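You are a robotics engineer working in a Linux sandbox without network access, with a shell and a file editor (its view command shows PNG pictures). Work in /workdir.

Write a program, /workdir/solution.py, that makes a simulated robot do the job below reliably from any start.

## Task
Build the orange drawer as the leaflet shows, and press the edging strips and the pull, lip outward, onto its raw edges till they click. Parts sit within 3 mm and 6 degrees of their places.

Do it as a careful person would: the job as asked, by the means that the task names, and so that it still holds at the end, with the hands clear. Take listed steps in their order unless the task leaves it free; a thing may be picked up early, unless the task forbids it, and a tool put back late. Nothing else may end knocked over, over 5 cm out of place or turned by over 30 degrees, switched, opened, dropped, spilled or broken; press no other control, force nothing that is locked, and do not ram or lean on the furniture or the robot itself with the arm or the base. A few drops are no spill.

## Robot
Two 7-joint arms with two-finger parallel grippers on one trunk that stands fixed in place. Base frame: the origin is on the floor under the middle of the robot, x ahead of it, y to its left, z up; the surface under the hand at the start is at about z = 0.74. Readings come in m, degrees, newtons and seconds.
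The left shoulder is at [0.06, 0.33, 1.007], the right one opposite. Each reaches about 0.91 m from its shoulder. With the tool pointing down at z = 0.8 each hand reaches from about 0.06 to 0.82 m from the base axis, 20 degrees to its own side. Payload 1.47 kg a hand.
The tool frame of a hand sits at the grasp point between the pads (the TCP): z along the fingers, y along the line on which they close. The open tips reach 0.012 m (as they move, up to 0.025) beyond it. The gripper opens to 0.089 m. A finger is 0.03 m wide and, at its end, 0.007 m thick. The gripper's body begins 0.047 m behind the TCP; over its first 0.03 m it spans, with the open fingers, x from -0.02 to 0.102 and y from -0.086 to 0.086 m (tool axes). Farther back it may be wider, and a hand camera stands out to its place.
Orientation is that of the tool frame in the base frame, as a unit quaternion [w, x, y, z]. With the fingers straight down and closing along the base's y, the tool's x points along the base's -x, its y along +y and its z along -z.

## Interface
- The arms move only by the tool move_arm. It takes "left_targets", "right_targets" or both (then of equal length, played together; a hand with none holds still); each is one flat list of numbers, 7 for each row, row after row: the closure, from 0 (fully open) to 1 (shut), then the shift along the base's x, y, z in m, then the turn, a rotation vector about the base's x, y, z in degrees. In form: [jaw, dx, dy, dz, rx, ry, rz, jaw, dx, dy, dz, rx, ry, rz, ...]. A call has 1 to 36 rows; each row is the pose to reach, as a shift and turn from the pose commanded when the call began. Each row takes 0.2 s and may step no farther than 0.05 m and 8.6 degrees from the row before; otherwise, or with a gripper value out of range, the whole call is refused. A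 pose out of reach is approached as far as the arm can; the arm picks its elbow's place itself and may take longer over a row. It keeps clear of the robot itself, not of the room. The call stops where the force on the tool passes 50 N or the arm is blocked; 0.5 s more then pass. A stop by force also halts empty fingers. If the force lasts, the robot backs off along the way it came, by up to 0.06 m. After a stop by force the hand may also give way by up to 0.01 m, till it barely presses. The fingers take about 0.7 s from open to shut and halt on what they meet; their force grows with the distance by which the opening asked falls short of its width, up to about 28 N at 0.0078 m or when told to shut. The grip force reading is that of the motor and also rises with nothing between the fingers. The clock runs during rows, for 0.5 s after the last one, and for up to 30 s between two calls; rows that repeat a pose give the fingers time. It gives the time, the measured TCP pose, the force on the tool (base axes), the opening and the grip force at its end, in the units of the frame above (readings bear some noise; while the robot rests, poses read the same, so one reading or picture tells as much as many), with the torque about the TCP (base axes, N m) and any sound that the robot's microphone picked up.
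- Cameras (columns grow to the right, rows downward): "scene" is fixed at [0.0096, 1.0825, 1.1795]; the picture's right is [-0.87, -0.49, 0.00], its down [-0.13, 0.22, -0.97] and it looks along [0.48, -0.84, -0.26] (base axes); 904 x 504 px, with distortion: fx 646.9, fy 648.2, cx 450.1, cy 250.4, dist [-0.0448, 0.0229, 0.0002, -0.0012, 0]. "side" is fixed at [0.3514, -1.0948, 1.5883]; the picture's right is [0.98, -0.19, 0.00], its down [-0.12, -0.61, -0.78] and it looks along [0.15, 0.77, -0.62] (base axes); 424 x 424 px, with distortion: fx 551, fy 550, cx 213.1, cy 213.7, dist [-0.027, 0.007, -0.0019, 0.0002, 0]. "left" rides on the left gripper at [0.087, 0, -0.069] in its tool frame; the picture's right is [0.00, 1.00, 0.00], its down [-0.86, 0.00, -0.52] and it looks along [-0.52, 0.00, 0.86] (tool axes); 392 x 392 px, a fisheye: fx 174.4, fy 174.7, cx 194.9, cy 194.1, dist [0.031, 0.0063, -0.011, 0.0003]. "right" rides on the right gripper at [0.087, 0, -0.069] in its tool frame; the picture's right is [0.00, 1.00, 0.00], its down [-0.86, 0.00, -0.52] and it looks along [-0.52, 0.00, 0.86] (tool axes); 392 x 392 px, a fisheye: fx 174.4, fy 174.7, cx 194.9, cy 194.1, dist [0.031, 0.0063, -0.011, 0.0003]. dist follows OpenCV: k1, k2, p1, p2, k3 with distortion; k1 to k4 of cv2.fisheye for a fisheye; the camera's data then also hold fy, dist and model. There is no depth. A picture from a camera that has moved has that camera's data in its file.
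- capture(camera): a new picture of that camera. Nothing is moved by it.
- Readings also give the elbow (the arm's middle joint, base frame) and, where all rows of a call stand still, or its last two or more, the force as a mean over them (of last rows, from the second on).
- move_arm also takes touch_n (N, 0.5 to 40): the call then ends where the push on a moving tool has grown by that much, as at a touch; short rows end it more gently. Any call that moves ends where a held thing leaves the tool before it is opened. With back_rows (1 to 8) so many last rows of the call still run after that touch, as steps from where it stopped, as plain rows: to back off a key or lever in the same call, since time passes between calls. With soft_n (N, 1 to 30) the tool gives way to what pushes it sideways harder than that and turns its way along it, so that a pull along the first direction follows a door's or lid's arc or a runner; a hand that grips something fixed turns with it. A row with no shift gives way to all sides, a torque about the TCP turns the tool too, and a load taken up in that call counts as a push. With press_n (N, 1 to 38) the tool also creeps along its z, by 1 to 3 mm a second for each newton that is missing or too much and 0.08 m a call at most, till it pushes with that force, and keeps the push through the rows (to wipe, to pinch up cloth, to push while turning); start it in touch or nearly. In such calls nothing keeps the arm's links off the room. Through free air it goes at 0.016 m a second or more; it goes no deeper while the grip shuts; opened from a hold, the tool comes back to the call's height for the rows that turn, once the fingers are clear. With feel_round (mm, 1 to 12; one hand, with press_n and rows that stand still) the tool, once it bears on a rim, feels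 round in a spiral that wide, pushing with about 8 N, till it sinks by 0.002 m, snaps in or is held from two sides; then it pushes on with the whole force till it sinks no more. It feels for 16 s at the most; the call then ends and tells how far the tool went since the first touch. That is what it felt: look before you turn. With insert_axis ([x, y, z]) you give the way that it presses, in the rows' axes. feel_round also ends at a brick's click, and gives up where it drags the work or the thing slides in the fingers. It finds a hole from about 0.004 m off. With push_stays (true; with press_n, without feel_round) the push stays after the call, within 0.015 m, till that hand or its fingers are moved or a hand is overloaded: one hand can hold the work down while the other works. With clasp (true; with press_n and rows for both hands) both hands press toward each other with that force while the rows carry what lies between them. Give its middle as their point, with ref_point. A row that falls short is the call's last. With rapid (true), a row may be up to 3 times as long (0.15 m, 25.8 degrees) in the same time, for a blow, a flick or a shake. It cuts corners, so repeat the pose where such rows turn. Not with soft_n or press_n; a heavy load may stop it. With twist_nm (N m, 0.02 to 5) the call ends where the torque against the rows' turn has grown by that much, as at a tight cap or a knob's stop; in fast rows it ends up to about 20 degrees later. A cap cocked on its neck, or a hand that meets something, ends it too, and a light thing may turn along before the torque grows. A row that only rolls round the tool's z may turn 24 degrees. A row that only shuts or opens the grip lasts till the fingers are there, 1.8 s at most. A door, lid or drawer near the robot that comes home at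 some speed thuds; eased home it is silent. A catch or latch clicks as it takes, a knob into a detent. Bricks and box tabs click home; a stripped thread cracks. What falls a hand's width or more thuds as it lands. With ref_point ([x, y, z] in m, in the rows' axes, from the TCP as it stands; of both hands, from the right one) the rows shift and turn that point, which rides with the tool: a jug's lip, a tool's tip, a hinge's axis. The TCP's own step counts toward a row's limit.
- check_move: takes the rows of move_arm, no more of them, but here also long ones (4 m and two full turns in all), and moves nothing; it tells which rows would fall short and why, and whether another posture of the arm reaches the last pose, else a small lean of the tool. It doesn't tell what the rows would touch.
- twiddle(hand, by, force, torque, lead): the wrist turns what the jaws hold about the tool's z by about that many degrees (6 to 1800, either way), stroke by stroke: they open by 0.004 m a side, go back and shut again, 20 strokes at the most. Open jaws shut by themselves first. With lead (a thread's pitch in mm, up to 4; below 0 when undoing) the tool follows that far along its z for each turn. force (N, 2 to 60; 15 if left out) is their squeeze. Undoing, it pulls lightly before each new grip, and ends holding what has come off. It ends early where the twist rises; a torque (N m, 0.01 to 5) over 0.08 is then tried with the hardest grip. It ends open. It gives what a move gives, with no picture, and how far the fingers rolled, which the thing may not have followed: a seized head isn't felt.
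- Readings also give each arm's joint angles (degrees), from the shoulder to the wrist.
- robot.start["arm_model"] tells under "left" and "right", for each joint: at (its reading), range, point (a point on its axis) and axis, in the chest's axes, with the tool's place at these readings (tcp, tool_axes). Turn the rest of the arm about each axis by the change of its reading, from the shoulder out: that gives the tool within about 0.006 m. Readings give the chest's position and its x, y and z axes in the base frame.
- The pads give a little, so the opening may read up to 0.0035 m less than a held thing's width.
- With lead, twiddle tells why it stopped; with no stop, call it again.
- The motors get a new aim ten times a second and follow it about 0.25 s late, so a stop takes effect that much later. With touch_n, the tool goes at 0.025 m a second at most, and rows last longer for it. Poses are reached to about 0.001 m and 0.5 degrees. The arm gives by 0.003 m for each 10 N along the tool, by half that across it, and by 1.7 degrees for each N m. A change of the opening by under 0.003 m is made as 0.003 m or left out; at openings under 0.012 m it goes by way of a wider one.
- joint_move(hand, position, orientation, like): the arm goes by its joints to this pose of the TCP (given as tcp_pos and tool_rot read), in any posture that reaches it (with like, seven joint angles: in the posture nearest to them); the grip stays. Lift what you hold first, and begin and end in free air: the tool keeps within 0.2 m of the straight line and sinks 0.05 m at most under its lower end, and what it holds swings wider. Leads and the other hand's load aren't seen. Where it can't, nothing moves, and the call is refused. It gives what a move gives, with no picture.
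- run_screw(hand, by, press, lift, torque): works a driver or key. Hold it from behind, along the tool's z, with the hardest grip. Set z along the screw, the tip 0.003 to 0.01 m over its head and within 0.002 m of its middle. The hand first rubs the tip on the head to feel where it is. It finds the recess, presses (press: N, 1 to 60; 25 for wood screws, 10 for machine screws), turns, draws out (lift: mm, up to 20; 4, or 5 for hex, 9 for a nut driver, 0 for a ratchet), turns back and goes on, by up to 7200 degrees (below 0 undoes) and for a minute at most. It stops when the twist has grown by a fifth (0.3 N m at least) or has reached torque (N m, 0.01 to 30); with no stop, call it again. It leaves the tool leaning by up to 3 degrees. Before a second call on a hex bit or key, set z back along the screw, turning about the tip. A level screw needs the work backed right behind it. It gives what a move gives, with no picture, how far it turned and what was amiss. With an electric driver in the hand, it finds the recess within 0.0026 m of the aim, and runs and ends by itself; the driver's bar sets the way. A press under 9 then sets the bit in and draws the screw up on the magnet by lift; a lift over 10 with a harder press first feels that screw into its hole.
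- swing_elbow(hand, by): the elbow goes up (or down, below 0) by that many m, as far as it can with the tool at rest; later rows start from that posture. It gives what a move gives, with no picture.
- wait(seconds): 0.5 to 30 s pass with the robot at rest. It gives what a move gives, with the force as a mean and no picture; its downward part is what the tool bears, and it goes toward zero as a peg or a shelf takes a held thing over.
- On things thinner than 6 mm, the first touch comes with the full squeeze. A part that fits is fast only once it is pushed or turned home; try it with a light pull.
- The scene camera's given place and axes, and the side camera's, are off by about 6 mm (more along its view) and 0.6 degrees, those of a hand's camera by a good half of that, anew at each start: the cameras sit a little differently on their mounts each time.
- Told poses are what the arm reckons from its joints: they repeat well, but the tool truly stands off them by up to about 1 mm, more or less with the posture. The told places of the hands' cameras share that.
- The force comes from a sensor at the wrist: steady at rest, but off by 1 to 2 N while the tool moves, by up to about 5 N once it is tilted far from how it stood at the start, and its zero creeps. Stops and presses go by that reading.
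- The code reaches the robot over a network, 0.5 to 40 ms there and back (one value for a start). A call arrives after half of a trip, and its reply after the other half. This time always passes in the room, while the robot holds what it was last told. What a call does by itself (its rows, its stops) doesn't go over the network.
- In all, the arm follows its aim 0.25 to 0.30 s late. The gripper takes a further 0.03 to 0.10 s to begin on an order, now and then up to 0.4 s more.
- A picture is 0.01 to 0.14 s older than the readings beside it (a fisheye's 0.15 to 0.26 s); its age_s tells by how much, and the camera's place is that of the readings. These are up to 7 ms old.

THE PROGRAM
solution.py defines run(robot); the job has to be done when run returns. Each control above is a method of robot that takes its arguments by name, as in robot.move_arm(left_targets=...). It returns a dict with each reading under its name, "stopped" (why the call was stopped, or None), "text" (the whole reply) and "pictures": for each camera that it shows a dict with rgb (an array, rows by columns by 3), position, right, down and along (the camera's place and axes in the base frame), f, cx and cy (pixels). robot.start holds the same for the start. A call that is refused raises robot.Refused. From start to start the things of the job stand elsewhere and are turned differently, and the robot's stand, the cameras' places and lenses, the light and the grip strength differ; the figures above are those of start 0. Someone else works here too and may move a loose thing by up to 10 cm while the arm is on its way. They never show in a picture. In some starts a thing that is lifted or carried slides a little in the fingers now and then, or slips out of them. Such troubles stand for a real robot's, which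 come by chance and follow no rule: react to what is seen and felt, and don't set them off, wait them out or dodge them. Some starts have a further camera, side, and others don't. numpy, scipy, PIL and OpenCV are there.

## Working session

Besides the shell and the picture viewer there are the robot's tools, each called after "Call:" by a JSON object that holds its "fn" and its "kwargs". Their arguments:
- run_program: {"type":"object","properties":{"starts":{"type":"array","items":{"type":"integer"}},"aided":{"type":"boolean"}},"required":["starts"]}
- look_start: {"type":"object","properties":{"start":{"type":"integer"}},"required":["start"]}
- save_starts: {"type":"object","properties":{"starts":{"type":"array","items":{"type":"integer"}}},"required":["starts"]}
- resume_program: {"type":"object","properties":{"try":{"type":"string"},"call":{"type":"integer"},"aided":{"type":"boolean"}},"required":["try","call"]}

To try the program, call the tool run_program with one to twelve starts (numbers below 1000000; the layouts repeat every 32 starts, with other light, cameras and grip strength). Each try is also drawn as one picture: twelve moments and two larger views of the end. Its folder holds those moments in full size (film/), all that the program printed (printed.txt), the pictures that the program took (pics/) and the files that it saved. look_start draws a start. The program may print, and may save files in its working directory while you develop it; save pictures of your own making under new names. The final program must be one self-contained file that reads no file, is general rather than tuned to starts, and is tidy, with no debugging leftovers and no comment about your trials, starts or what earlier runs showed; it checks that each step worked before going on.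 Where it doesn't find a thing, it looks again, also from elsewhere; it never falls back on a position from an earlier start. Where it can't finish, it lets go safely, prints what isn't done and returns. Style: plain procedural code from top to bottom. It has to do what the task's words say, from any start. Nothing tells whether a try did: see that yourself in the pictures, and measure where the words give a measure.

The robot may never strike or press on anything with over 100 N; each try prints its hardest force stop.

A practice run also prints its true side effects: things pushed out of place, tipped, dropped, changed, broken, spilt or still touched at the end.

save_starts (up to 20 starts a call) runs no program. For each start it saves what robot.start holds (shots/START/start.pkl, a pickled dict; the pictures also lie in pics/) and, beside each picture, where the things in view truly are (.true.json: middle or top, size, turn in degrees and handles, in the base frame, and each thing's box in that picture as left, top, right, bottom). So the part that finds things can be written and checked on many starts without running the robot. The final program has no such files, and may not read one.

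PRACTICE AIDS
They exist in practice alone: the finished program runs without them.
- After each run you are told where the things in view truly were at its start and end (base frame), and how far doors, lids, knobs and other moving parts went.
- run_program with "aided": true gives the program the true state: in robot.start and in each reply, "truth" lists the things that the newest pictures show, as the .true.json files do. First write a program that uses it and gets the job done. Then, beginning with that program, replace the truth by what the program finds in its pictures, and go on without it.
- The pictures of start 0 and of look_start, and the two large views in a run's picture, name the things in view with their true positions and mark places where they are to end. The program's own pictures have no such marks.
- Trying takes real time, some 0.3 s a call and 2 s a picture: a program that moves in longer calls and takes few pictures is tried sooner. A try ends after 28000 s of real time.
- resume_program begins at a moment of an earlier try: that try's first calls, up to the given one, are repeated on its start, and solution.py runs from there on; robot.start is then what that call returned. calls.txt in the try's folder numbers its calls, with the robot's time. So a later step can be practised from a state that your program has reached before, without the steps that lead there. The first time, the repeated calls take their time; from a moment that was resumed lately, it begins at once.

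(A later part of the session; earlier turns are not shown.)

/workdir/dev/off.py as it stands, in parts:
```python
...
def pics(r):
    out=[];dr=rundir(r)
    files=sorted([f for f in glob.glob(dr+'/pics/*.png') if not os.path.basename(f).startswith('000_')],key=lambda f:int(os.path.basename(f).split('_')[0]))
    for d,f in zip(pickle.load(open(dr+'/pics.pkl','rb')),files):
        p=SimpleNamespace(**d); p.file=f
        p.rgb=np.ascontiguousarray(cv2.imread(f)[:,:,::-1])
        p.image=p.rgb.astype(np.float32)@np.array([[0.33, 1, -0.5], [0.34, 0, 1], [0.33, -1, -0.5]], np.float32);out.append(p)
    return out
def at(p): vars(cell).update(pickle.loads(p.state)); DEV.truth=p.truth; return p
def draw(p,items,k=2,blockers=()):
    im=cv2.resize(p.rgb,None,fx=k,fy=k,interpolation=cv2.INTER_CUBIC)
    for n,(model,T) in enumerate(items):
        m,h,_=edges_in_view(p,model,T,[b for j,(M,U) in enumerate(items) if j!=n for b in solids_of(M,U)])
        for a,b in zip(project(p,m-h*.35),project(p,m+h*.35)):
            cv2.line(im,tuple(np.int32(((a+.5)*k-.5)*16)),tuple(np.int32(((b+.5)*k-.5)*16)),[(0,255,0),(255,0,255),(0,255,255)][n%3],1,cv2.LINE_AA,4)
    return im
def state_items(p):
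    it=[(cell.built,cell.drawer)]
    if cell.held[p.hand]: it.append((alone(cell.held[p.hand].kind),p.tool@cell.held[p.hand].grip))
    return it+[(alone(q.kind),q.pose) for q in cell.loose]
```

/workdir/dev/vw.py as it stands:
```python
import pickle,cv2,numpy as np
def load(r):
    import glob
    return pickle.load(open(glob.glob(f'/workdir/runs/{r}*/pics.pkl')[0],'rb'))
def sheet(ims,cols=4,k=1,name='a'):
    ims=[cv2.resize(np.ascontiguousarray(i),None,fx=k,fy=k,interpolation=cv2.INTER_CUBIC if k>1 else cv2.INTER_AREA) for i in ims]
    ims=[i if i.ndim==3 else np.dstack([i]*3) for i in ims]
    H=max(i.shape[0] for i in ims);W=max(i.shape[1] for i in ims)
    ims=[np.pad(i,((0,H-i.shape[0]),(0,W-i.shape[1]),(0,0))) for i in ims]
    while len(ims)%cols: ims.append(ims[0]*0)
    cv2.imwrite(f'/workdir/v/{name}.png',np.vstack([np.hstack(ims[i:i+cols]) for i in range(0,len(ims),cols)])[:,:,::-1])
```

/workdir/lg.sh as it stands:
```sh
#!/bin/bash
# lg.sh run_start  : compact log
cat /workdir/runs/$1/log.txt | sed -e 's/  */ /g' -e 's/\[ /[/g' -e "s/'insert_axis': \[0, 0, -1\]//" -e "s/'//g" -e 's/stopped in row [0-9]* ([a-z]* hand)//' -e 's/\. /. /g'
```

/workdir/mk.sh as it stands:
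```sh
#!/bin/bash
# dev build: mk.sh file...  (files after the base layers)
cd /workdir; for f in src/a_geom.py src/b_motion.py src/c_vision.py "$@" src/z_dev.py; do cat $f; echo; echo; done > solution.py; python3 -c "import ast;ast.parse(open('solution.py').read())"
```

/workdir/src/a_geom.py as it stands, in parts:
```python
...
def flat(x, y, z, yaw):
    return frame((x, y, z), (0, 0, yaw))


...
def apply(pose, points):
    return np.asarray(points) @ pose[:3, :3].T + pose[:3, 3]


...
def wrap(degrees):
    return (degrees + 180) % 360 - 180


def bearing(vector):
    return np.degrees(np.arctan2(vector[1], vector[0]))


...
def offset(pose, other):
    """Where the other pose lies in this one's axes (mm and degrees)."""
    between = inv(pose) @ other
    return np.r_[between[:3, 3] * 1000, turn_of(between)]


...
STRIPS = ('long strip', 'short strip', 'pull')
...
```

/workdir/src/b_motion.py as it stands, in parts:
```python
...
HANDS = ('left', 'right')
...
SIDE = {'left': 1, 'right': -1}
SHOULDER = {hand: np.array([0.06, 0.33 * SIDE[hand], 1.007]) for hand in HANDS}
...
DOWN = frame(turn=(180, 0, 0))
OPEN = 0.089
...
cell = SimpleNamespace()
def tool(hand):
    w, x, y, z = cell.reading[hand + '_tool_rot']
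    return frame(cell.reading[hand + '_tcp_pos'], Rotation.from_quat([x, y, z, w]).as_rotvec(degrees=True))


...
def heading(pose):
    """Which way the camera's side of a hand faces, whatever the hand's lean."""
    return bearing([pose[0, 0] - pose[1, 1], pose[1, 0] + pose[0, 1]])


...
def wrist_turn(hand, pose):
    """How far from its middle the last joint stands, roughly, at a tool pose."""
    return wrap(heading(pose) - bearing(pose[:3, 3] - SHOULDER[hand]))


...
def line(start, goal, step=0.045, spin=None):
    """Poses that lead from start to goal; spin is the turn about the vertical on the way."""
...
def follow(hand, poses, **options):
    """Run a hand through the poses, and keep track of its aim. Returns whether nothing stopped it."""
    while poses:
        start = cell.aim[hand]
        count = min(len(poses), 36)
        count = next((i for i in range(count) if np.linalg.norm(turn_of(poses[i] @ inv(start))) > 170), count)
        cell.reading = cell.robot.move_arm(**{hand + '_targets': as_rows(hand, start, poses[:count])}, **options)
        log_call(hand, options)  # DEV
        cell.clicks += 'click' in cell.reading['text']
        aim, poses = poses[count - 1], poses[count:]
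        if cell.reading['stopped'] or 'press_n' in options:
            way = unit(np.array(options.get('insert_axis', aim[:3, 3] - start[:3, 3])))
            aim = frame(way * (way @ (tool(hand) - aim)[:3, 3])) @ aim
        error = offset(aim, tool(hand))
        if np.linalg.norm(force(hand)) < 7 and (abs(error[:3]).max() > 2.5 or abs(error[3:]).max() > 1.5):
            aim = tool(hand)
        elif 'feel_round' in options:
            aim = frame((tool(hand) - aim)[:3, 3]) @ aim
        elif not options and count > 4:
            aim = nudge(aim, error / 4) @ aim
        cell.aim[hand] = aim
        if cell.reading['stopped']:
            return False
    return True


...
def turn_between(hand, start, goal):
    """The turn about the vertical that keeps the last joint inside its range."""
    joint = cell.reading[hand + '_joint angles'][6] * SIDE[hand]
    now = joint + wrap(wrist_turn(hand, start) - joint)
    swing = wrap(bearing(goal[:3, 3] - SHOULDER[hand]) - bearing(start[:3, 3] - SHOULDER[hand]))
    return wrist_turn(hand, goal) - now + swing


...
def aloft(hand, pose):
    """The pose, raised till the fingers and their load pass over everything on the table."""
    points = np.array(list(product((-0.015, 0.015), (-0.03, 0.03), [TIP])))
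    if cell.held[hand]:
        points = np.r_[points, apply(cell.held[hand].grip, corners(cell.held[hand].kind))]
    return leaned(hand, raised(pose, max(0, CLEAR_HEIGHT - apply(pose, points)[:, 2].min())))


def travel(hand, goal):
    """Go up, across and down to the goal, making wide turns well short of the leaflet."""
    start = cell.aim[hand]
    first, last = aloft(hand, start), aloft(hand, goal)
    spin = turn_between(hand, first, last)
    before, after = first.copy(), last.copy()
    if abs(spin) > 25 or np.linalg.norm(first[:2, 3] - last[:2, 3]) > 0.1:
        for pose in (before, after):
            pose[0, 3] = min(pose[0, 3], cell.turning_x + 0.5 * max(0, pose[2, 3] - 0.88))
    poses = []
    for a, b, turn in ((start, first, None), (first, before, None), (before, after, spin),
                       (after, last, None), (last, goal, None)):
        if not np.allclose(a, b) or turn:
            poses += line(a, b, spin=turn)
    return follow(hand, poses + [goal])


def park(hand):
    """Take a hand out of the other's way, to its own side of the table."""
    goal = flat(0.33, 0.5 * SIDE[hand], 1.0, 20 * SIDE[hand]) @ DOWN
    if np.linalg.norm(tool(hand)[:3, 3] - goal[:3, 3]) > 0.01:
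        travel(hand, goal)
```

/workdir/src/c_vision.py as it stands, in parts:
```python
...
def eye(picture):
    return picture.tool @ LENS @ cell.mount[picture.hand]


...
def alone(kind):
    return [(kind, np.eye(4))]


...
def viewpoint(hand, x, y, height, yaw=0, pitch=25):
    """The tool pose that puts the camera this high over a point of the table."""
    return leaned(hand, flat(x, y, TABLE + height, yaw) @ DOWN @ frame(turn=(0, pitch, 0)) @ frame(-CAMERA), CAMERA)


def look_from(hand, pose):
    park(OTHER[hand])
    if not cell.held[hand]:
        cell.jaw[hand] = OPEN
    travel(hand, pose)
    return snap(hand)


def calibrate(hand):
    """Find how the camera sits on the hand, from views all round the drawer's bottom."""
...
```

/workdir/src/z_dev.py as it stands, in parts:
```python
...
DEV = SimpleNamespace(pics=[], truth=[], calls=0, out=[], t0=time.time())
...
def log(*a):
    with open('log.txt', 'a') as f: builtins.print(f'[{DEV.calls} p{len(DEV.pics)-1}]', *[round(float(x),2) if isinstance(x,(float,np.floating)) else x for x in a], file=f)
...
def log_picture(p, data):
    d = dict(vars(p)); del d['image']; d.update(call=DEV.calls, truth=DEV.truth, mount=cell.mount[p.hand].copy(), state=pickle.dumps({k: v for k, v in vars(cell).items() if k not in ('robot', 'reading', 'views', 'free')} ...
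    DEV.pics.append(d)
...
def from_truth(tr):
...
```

```bash
cd /workdir; python3 - <<'E'
import glob,re
for d in sorted(glob.glob('runs/008*')):
    print(d); out=''
    for l in open(d+'/log.txt'):
        w=l.split(']',1)[1].split()
        if w[0]=='pick': k=' '.join(x for x in w[1:3] if x[0].isalpha())
        if w[0]=='gripped': out+='\n  '+k+f' F{re.findall(r"[]] ([0-9.]+) ",l)[0]}:'
        if w[0]=='entry': out+=f' e{w[1][0]}{float(w[2]):.1f}'
        if w[0]=='felt': out+=f' {"FEEL" if w[1]=="1" else "WIG"}{float(w[2]):.1f}'
        if w[0] in('slid','after'): out+=f' {w[0][0]}{float(w[1]):.1f}'
        if w[0]=='pressed': out+=f' P{float(w[2]):.1f}'
        if "'touch_n': 28" in l: out+=f" ({float(re.findall(r'[[]([^]]*)[]]',l)[2].split(',')[2]):.0f}N)"
        if 'heard' in l: out+=' <'+l.split('heard:')[1].split('|')[0].strip()+'>'
    print(out[1:])
E
```

```text
runs/008_start1
  back F27.6: eT6.3 s6.3 (23N) a-0.6
  side F27.9: eT5.7 s5.7 (20N) a0.2
  side F27.7: eF9.1 WIG3.6 s3.4 (21N) a-0.5
  front F27.8: eF9.2 FEEL0.6 s0.7 (23N) a0.3
  long divider F27.1: eT44.4 s3.5 a1.9
  long divider F27.5: eT44.6 s2.6 a-0.4
  short divider F27.6: eF16.7 s15.0 a-0.7
  short divider F27.7: eT13.8 s3.3 a-0.9
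  short divider F27.3: eT13.7 s3.5 a-1.1
  long strip F27.5: eT2.9 s2.9 (22N) <snap> a1.5 (17N) P-0.4 (15N) P-0.7 (20N) P-0.8
  short strip F27.7: eF8.9 WIG2.5 s2.3 (25N) <snap> a1.6 (17N) P-0.2 (16N) P-0.2 (18N) P0.0
  short strip F27.9: eF3.6 s3.6 (16N) <snap> a1.9 (13N) P0.6 (-1N) P8.3 (14N) P0.3
  pull F27.9: eT1.7 s1.7 (17N) a1.0 (17N) P1.1 (15N) P0.2 (16N) P0.5
runs/008_start14
  back F27.8: eF7.9 s7.9 (21N) a0.7
  side F27.4: eT5.9 s5.9 (24N) a0.7
  side F27.6: eT6.2 s6.2 (19N) a-0.6
  front F28.1: eT6.4 s6.4 (20N) a0.3
  long divider F27.2: eT45.7 s3.0 a-0.1
  long divider F27.3: eT44.8 s2.7 a-0.4
  short divider F27.6: eT14.0 s3.2 a0.2
  short divider F27.3: eT14.0 s3.2 a0.4
  short divider F27.0: eT13.7 s3.3 a1.1
  long strip F28.3: eT2.0 s2.0 (20N) <snap> a1.1 (17N) P-1.4 (15N) P-1.4 (17N) P-1.4
  short strip F28.2: eF9.9 FEEL2.8 s2.0 (23N) <snap> a0.1 (24N) P-0.6 (22N) P-0.5 (24N) P-0.7
  short strip F28.0: eF1.9 s1.9 (19N) <snap> a0.0 (16N) P-0.6 (15N) P-0.9 (16N) P-1.0
  pull F27.5: eF2.9 s2.9 (16N) a0.4 (17N) P-0.1 (18N) P-0.8 (14N) P-0.8
runs/008_start15
  back F28.0: eF8.4 s3.5 (18N) a-0.1
  side F28.0: eT5.3 s5.3 (14N) a-0.2
  side F28.4: eT6.3 s6.3 (24N) a0.8
  front F27.8: eF9.6 FEEL0.6 s0.0 (19N) a0.0
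  long divider F28.0:
runs/008_start16
  back F27.7: eT6.1 s6.1 (22N) a-0.3
  side F28.1: eT6.5 s6.5 (24N) a0.3
  side F28.1: eF22.0 WIG21.9 eF17.8 WIG17.8 eF14.5 WIG14.5 eF14.0 WIG14.0 eF11.3 WIG11.3 eF10.7 WIG9.5 s9.4 (-0N) a-1.5
  front F27.9: eF9.8 FEEL1.1 s-0.0 (21N) a-0.3
  long divider F27.0: eT44.9 s3.1 a-0.5
  long divider F27.7:
runs/008_start18
  back F26.0: eT6.3 s6.3 (23N) a-0.6
  side F25.8: eF9.2 FEEL0.1 s0.1 (24N) a-2.2
  side F26.3: eT6.0 s6.0 (23N) a0.1
  front F25.5: eF10.0 FEEL0.8 s-0.2 (22N) a-0.7
  long divider F24.9: eT45.1 s3.5 a-0.7
  long divider F24.8: eT44.5 s2.8 a-0.6
  short divider F25.7: eT14.2 s2.4 a-0.6
  short divider F25.2: eF48.5 FEEL-0.3 s-1.6 a-1.7
  short divider F25.4: eF35.3 WIG18.3 eT14.4 s2.5 a-1.2
  long strip F25.8: eT3.3 s3.3 (22N) <snap> a0.9 (17N) P1.1 (17N) P1.0 (18N) P1.0
  short strip F26.1: eF11.6 WIG11.0 eF9.2 WIG3.1 s3.1 (27N) <snap> a1.4 (22N) P1.4 (20N) P1.6 (24N) P1.2
  short strip F26.2: eF11.1 FEEL5.2 eF6.2 FEEL5.8 eF6.5 FEEL2.6 s2.9 (32N) <snap> a1.1 (24N) P1.5 (22N) P1.3 (2N) P1.2
  pull F25.7: eF4.1 s4.1 (22N) <snap> a-1.0 (3N) P-0.1 (3N) P-0.3 (25N) P-0.5
runs/008_start2
  back F25.5: eT5.4 s5.4 (22N) a0.6
  side F24.7: eT5.8 s5.8 (18N) a0.4
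  side F24.8: eT6.8 s6.8 (24N) a-0.4
  front F24.4: eF9.9 WIG9.3 eF7.9 s7.9 (22N) a-0.4
  long divider F24.8: eT45.7 s2.4 a-1.6
  long divider F24.4: eT44.9 s3.3 a-0.6
  short divider F24.5: eF17.3 FEEL0.2 s-0.9 a-1.5
  short divider F24.4: eT13.0 s2.9 a-0.9
  short divider F24.3: eT14.4 s2.9 a-1.7
  long strip F24.8: eF3.1 s3.1 (23N) <snap> a1.4 (20N) P-0.2 (19N) P-0.4 (23N) P-0.2
  short strip F25.2: eT2.9 s2.9 (19N) <snap> a0.6 (13N) P-0.3 (13N) P-0.4 (14N) P0.0
  short strip F24.7: eF3.3 s3.3 (24N) <snap> a0.7 (20N) P-0.2 (20N) P-0.3 (21N) P-0.2
  pull F25.0: eF3.1 s3.1 (22N) <snap> a-1.1 (4N) P0.2 (22N) P-0.3 (2N) P0.2
runs/008_start27
  back F28.0: eT5.9 s5.9 (19N) a0.3
  side F27.8: eT6.4 s6.4 (17N) a0.5
  side F27.8: eF9.0 s2.9 (23N) a-0.1
  front F27.8: eF7.6 s7.6 (20N) a-0.2
  long divider F27.5: eF51.0 WIG50.1 eT46.0 s27.4 a24.2
  long divider F27.0: eF50.3 FEEL41.3 s34.3 a31.6<stdin>:12: FutureWarning: Possible nested set at position 1
```

```bash
cd /workdir; ./lg.sh 008_start27 | awk '/pick long divider/{f=1} f' | cut -c1-220 | sed -n '3,20p'; echo; ./lg.sh 008_start16 | awk '/^.7[8-9] /{f=1} f' | cut -c1-200 | sed -n '1,11p'; ./lg.sh 008_start16 | tail -5;  ./lg.sh 008_start15 | tail -5; cd dev; python3 - <<'E'
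from off import *
P=pics('008_start27');Q=pics('008_start16');R=pics('008_start15')
sheet([draw(at(p),state_items(p)[:2],1.33) for p in (P[35],P[36],P[37],Q[27],Q[45],R[35])],3,1,'a')
E
```

```text
[119 p34] gripped 6.1 [-0.1 0. 0.2] 27.5 [-0. -0.12 0.17 -0.32 0.21 0.16]
[121 p34] call right {} [529.9 77.5 887.3] [-0.3, -0.3, -0.2] [0.05, -0.05, 0.02] 6.1 right hand out of reach, approached as far as the arm can: row 17 (row 17: joint 1 at its end (1 is at the shoulder); short by 0.031 m
[122 p35] part 0.81 0.56 [-0.78 0.85 -0.42 -0. -0.05 0.03] drawer 0.84 [-0.69 1.78 -0.42 -0. 0.1 -0.05]
[123 p35] call right {} [531.6 76.7 887.7] [0.0, 0.1, -0.2] [-0.01, 0.0, 0.02] 6.1 right hand out of reach, approached as far as the arm can: row 1 (row 1: joint 1 at its end (1 is at the shoulder); short by 0.032 m and 
[124 p36] part 0.81 0.56 [0.1 0.01 -0.09 -0. 0.06 -0.02] drawer 0.84 [0.92 -1.32 0.57 -0.01 0.05 0.06]
[125 p36] call right {} [532.7 76.8 886.6] [-0.6, -0.4, -0.2] [0.06, -0.1, 0.01] 6.1 right hand out of reach, approached as far as the arm can: row 1 (row 1: joint 1 at its end (1 is at the shoulder); short by 0.029 m an
[126 p37] part 0.81 0.56 [-0.06 -0. -0.02 -0. -0.04 0.02] drawer 0.85 [-0.01 0.85 -1.33 -0.01 0.06 -0.01]
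[127 p37] call right {} [534.2 76.4 885.3] [-0.3, -0.2, -0.1] [0.05, -0.05, 0.02] 6.1 right hand out of reach, approached as far as the arm can: row 1 (row 1: joint 1 at its end (1 is at the shoulder); short by 0.036 m a
[128 p37] call right {touch_n: 3} [534.9 76.3 852.8] [-0.3, 0.1, 0.5] [0.05, -0.01, 0.0] 6.1 : TOUCH
[128 p37] entry False 50.96 50.0 [27.08 -2.65 12.96 0.01 -0.08 0.15] [0.05, -0.01, 0.0]
[129 p37] call right {press_n: 4, } [535.1 76.3 851.9] [-0.2, -1.0, 4.0] [-0.02, 0.2, 0.07] 6.1 
[129 p37] felt 0 50.06 [26.85 -2.66 50.06 -0.11 -0.19 -0.19] [-0.2 -1. 4. ] [-0.02, 0.2, 0.07]
[130 p38] part 0.81 0.57 [0.07 0.02 0.19 -0. -0.46 -0.12] drawer 0.82 [0.02 -0.47 0.82 -0.01 0.09 0.05]
[131 p38] call right {touch_n: 3} [535.2 76.1 848.9] [0.8, -1.1, 4.7] [-0.04, 0.16, 0.08] 6.1 
[131 p38] entry True 46.05 50.0 [27.22 -1.96 8.06 -0. -0.66 -0.23] [-0.04, 0.16, 0.08]
[132 p38] call right {touch_n: 12} [535.9 75.1 830.3] [0.2, -1.4, 1.3] [0.03, 0.0, 0.09] 6.1 : TOUCH
[132 p38] slid 27.45
[133 p38] call right {touch_n: 12} [535.7 75.4 830.3] [0.4, -2.7, 1.7] [0.0, -0.03, 0.15] 6.1 : TOUCH

[155 p45] gripped 6.1 [-0.2 -0.1 0. ] 27.7 [0.05 -0.16 -0.02 0.15 0.04 -0.12]
[156 p45] call right {} [637.9 -215.3 818.5] [-0.1, -0.2, -0.1] [0.05, -0.05, 0.01] 0.0 : the held thing left the tool; the commanded pose is now the measured one
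[157 p45] DROPPED
[160 p47] truth long divider [0.28 46.52 -121.8 -179.94] tilt 0
[160 p47] real time 277.62 cpu 2.21
[120 p35] gripped 6.0 [0.3 0.2 0.3] 28.0 [0.57 0.24 -0.1 -0. 0.17 -0.17]
[122 p35] call right {} [561.7 -244.3 887.6] [0.1, -0.1, -0.1] [0.0, 0.0, 0.0] 0.0 : the held thing left the tool; the commanded pose is now the measured one
[122 p35] DROPPED
[125 p37] truth long divider [-16.34 -40.28 -153.7 -171.97] tilt 0
[125 p37] real time 191.56 cpu 1.85
```

View /workdir/v/a.png

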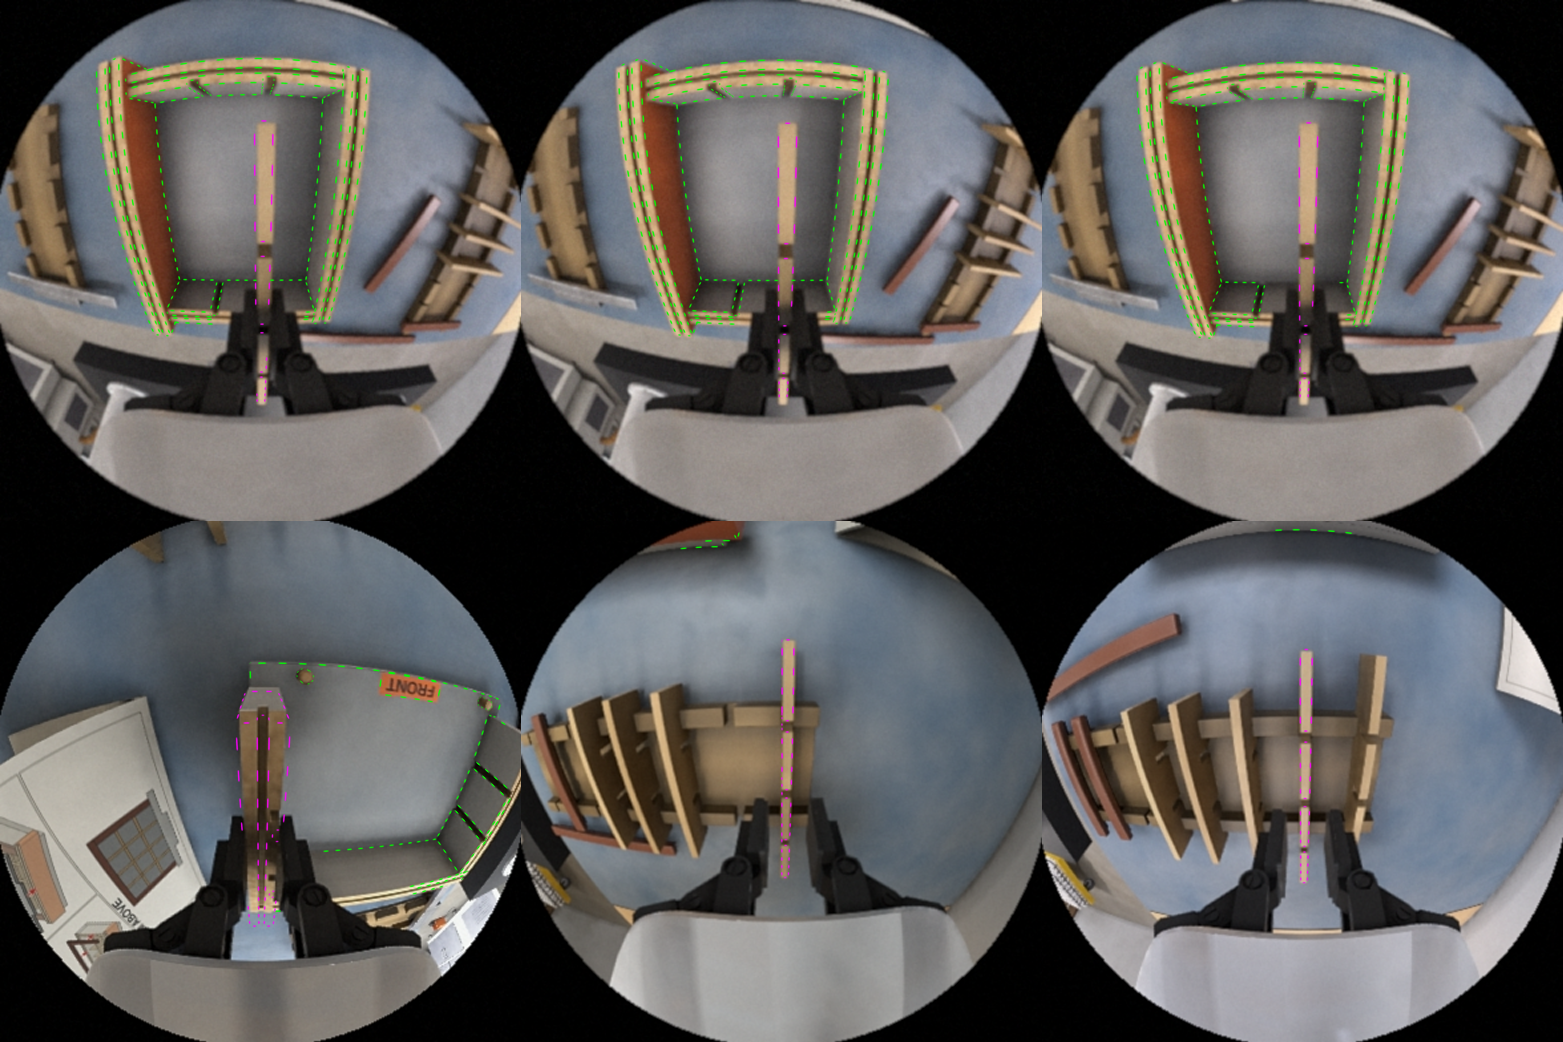

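```bash
cd /workdir; python3 - <<'E'
s=open('src/b_motion.py').read()
s=s.replace("cell.clicks += 'click' in cell.reading['text']","cell.clicks += any(sound in cell.reading['text'].partition('heard:')[2] for sound in ('snap', 'click'))")
old=s[s.index('def travel('):s.index('def park')]
new='''def route(hand, goal):
    """Poses that lead up, across and down to the goal, making wide turns well short of the leaflet."""
    start = cell.aim[hand]
    first, last = aloft(hand, start), aloft(hand, goal)
    spin = turn_between(hand, first, last)
    before, after = first.copy(), last.copy()
    if abs(spin) > 25 or np.linalg.norm(first[:2, 3] - last[:2, 3]) > 0.1:
        for pose in (before, after):
            pose[0, 3] = min(pose[0, 3], cell.turning_x + 0.5 * max(0, pose[2, 3] - 0.88))
    poses = []
    for a, b, turn in ((start, first, None), (first, before, None), (before, after, spin), (after, last, None)):
        if not np.allclose(a, b) or turn:
            poses += line(a, b, spin=turn)
    return poses + [last]


def arrived(hand, goal):
    error = abs(offset(goal, tool(hand)))
    return error[:3].max() < 3 and error[3:].max() < 1.5


def unwind(hand, goal):
    """High over the table, bring the arm into its plain posture, with the elbow up and facing the goal."""
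    way = bearing(goal[:3, 3] - SHOULDER[hand])
    near, far = (flat(*SHOULDER[hand][:2], 1.08, way) @ flat(out, 0, 0, heading(goal) - way) @ DOWN
                 for out in (0.47, 0.57))
    follow(hand, route(hand, near))
    try:
        cell.reading = cell.robot.swing_elbow(hand=hand, by=0.2)
        cell.reading = cell.robot.joint_move(
            hand=hand, position=far[:3, 3].tolist(), like=[-way * SIDE[hand], 12, 0, 85, 0, 83,
                                                           wrist_turn(hand, far) * SIDE[hand]],
            orientation=np.roll(Rotation.from_matrix(far[:3, :3]).as_quat(), 1).tolist())
    except cell.robot.Refused as refusal:
        print('The arm keeps its posture:', refusal)
    log('UNWIND', hand, cell.reading[hand + '_joint angles'], offset(far, tool(hand)))  # DEV
    cell.aim[hand] = tool(hand)


def travel(hand, goal):
    """Take a hand over everything on the table to a place above the goal. Returns whether it got there."""
    for attempt in range(3):
        if not follow(hand, route(hand, goal)):
            return False
        if arrived(hand, aloft(hand, goal)):
            return True
        log('SHORT', hand, cell.reading[hand + '_joint angles'], offset(aloft(hand, goal), tool(hand)))  # DEV
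        if attempt == 0:
            unwind(hand, goal)
    return False


'''
s=s.replace(old,new)
open('src/b_motion.py','w').write(s)
s=open('src/z_dev.py').read()
s=s.replace("d.update(call=DEV.calls,","d.update(call=DEV.calls, joints=cell.reading[p.hand+'_joint angles'],")
open('src/z_dev.py','w').write(s)
E
cat > dev/t4.py <<'E'
def run(robot):
    vars(cell).update(robot=robot, reading=robot.start, clicks=0, jaw={h: OPEN for h in HANDS}, held={h: None for h in HANDS}, mount={h: np.eye(4) for h in HANDS}, built=alone('bottom'), turning_x=.5, stage='first')
    cell.aim = {h: tool(h) for h in HANDS}
    T = from_truth(DEV.truth)
    cell.drawer = [p for p in T if p.kind == 'bottom'][0].pose; cell.loose = [p for p in T if p.kind != 'bottom']
    for x, y in ((.42, -.02), (.52, .07), (.6, -.05)):
        look_from('right', viewpoint('right', x, y, .33, 20))
    cell.turning_x = max(.4, cell.drawer[0,3]-.03)
    for hand in ('right', 'left'):
        cell.stage = 'cal'; calibrate(hand); cell.stage = 'survey'
        x, y = cell.drawer[:2,3]
        for dx, dy in ((-.2,.14),(-.05,.14),(.1,.14),(.1,.34),(-.05,.34),(-.2,.34)):
            look_from(hand, viewpoint(hand, max(.3, x+dx), y+dy*SIDE[hand], .27))
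    for n, p in enumerate(sorted(cell.loose, key=lambda p: -p.pose[1,3])):
        if p.kind == 'pull' or p.kind in STRIPS and (p.tilt > 2 or n % 2):
            hand = 'left' if p.pose[1,3] > 0 else 'right'
            cell.stage = ('close', p)
            ahead = bearing(p.pose[:3,3]-SHOULDER[hand]); yaw = bearing(p.pose[:3,0])
            for t in sorted(wrap(yaw - ahead + np.arange(4)*90)):
                t = np.clip(t, -150, 150)
                spot = apply(flat(*p.pose[:3,3], ahead+t), (.1,0,0))
                look_from(hand, viewpoint(hand, *spot[:2], .19, ahead+t, 0))
E
./mk.sh dev/t4.py
```

```text
(no output)
```

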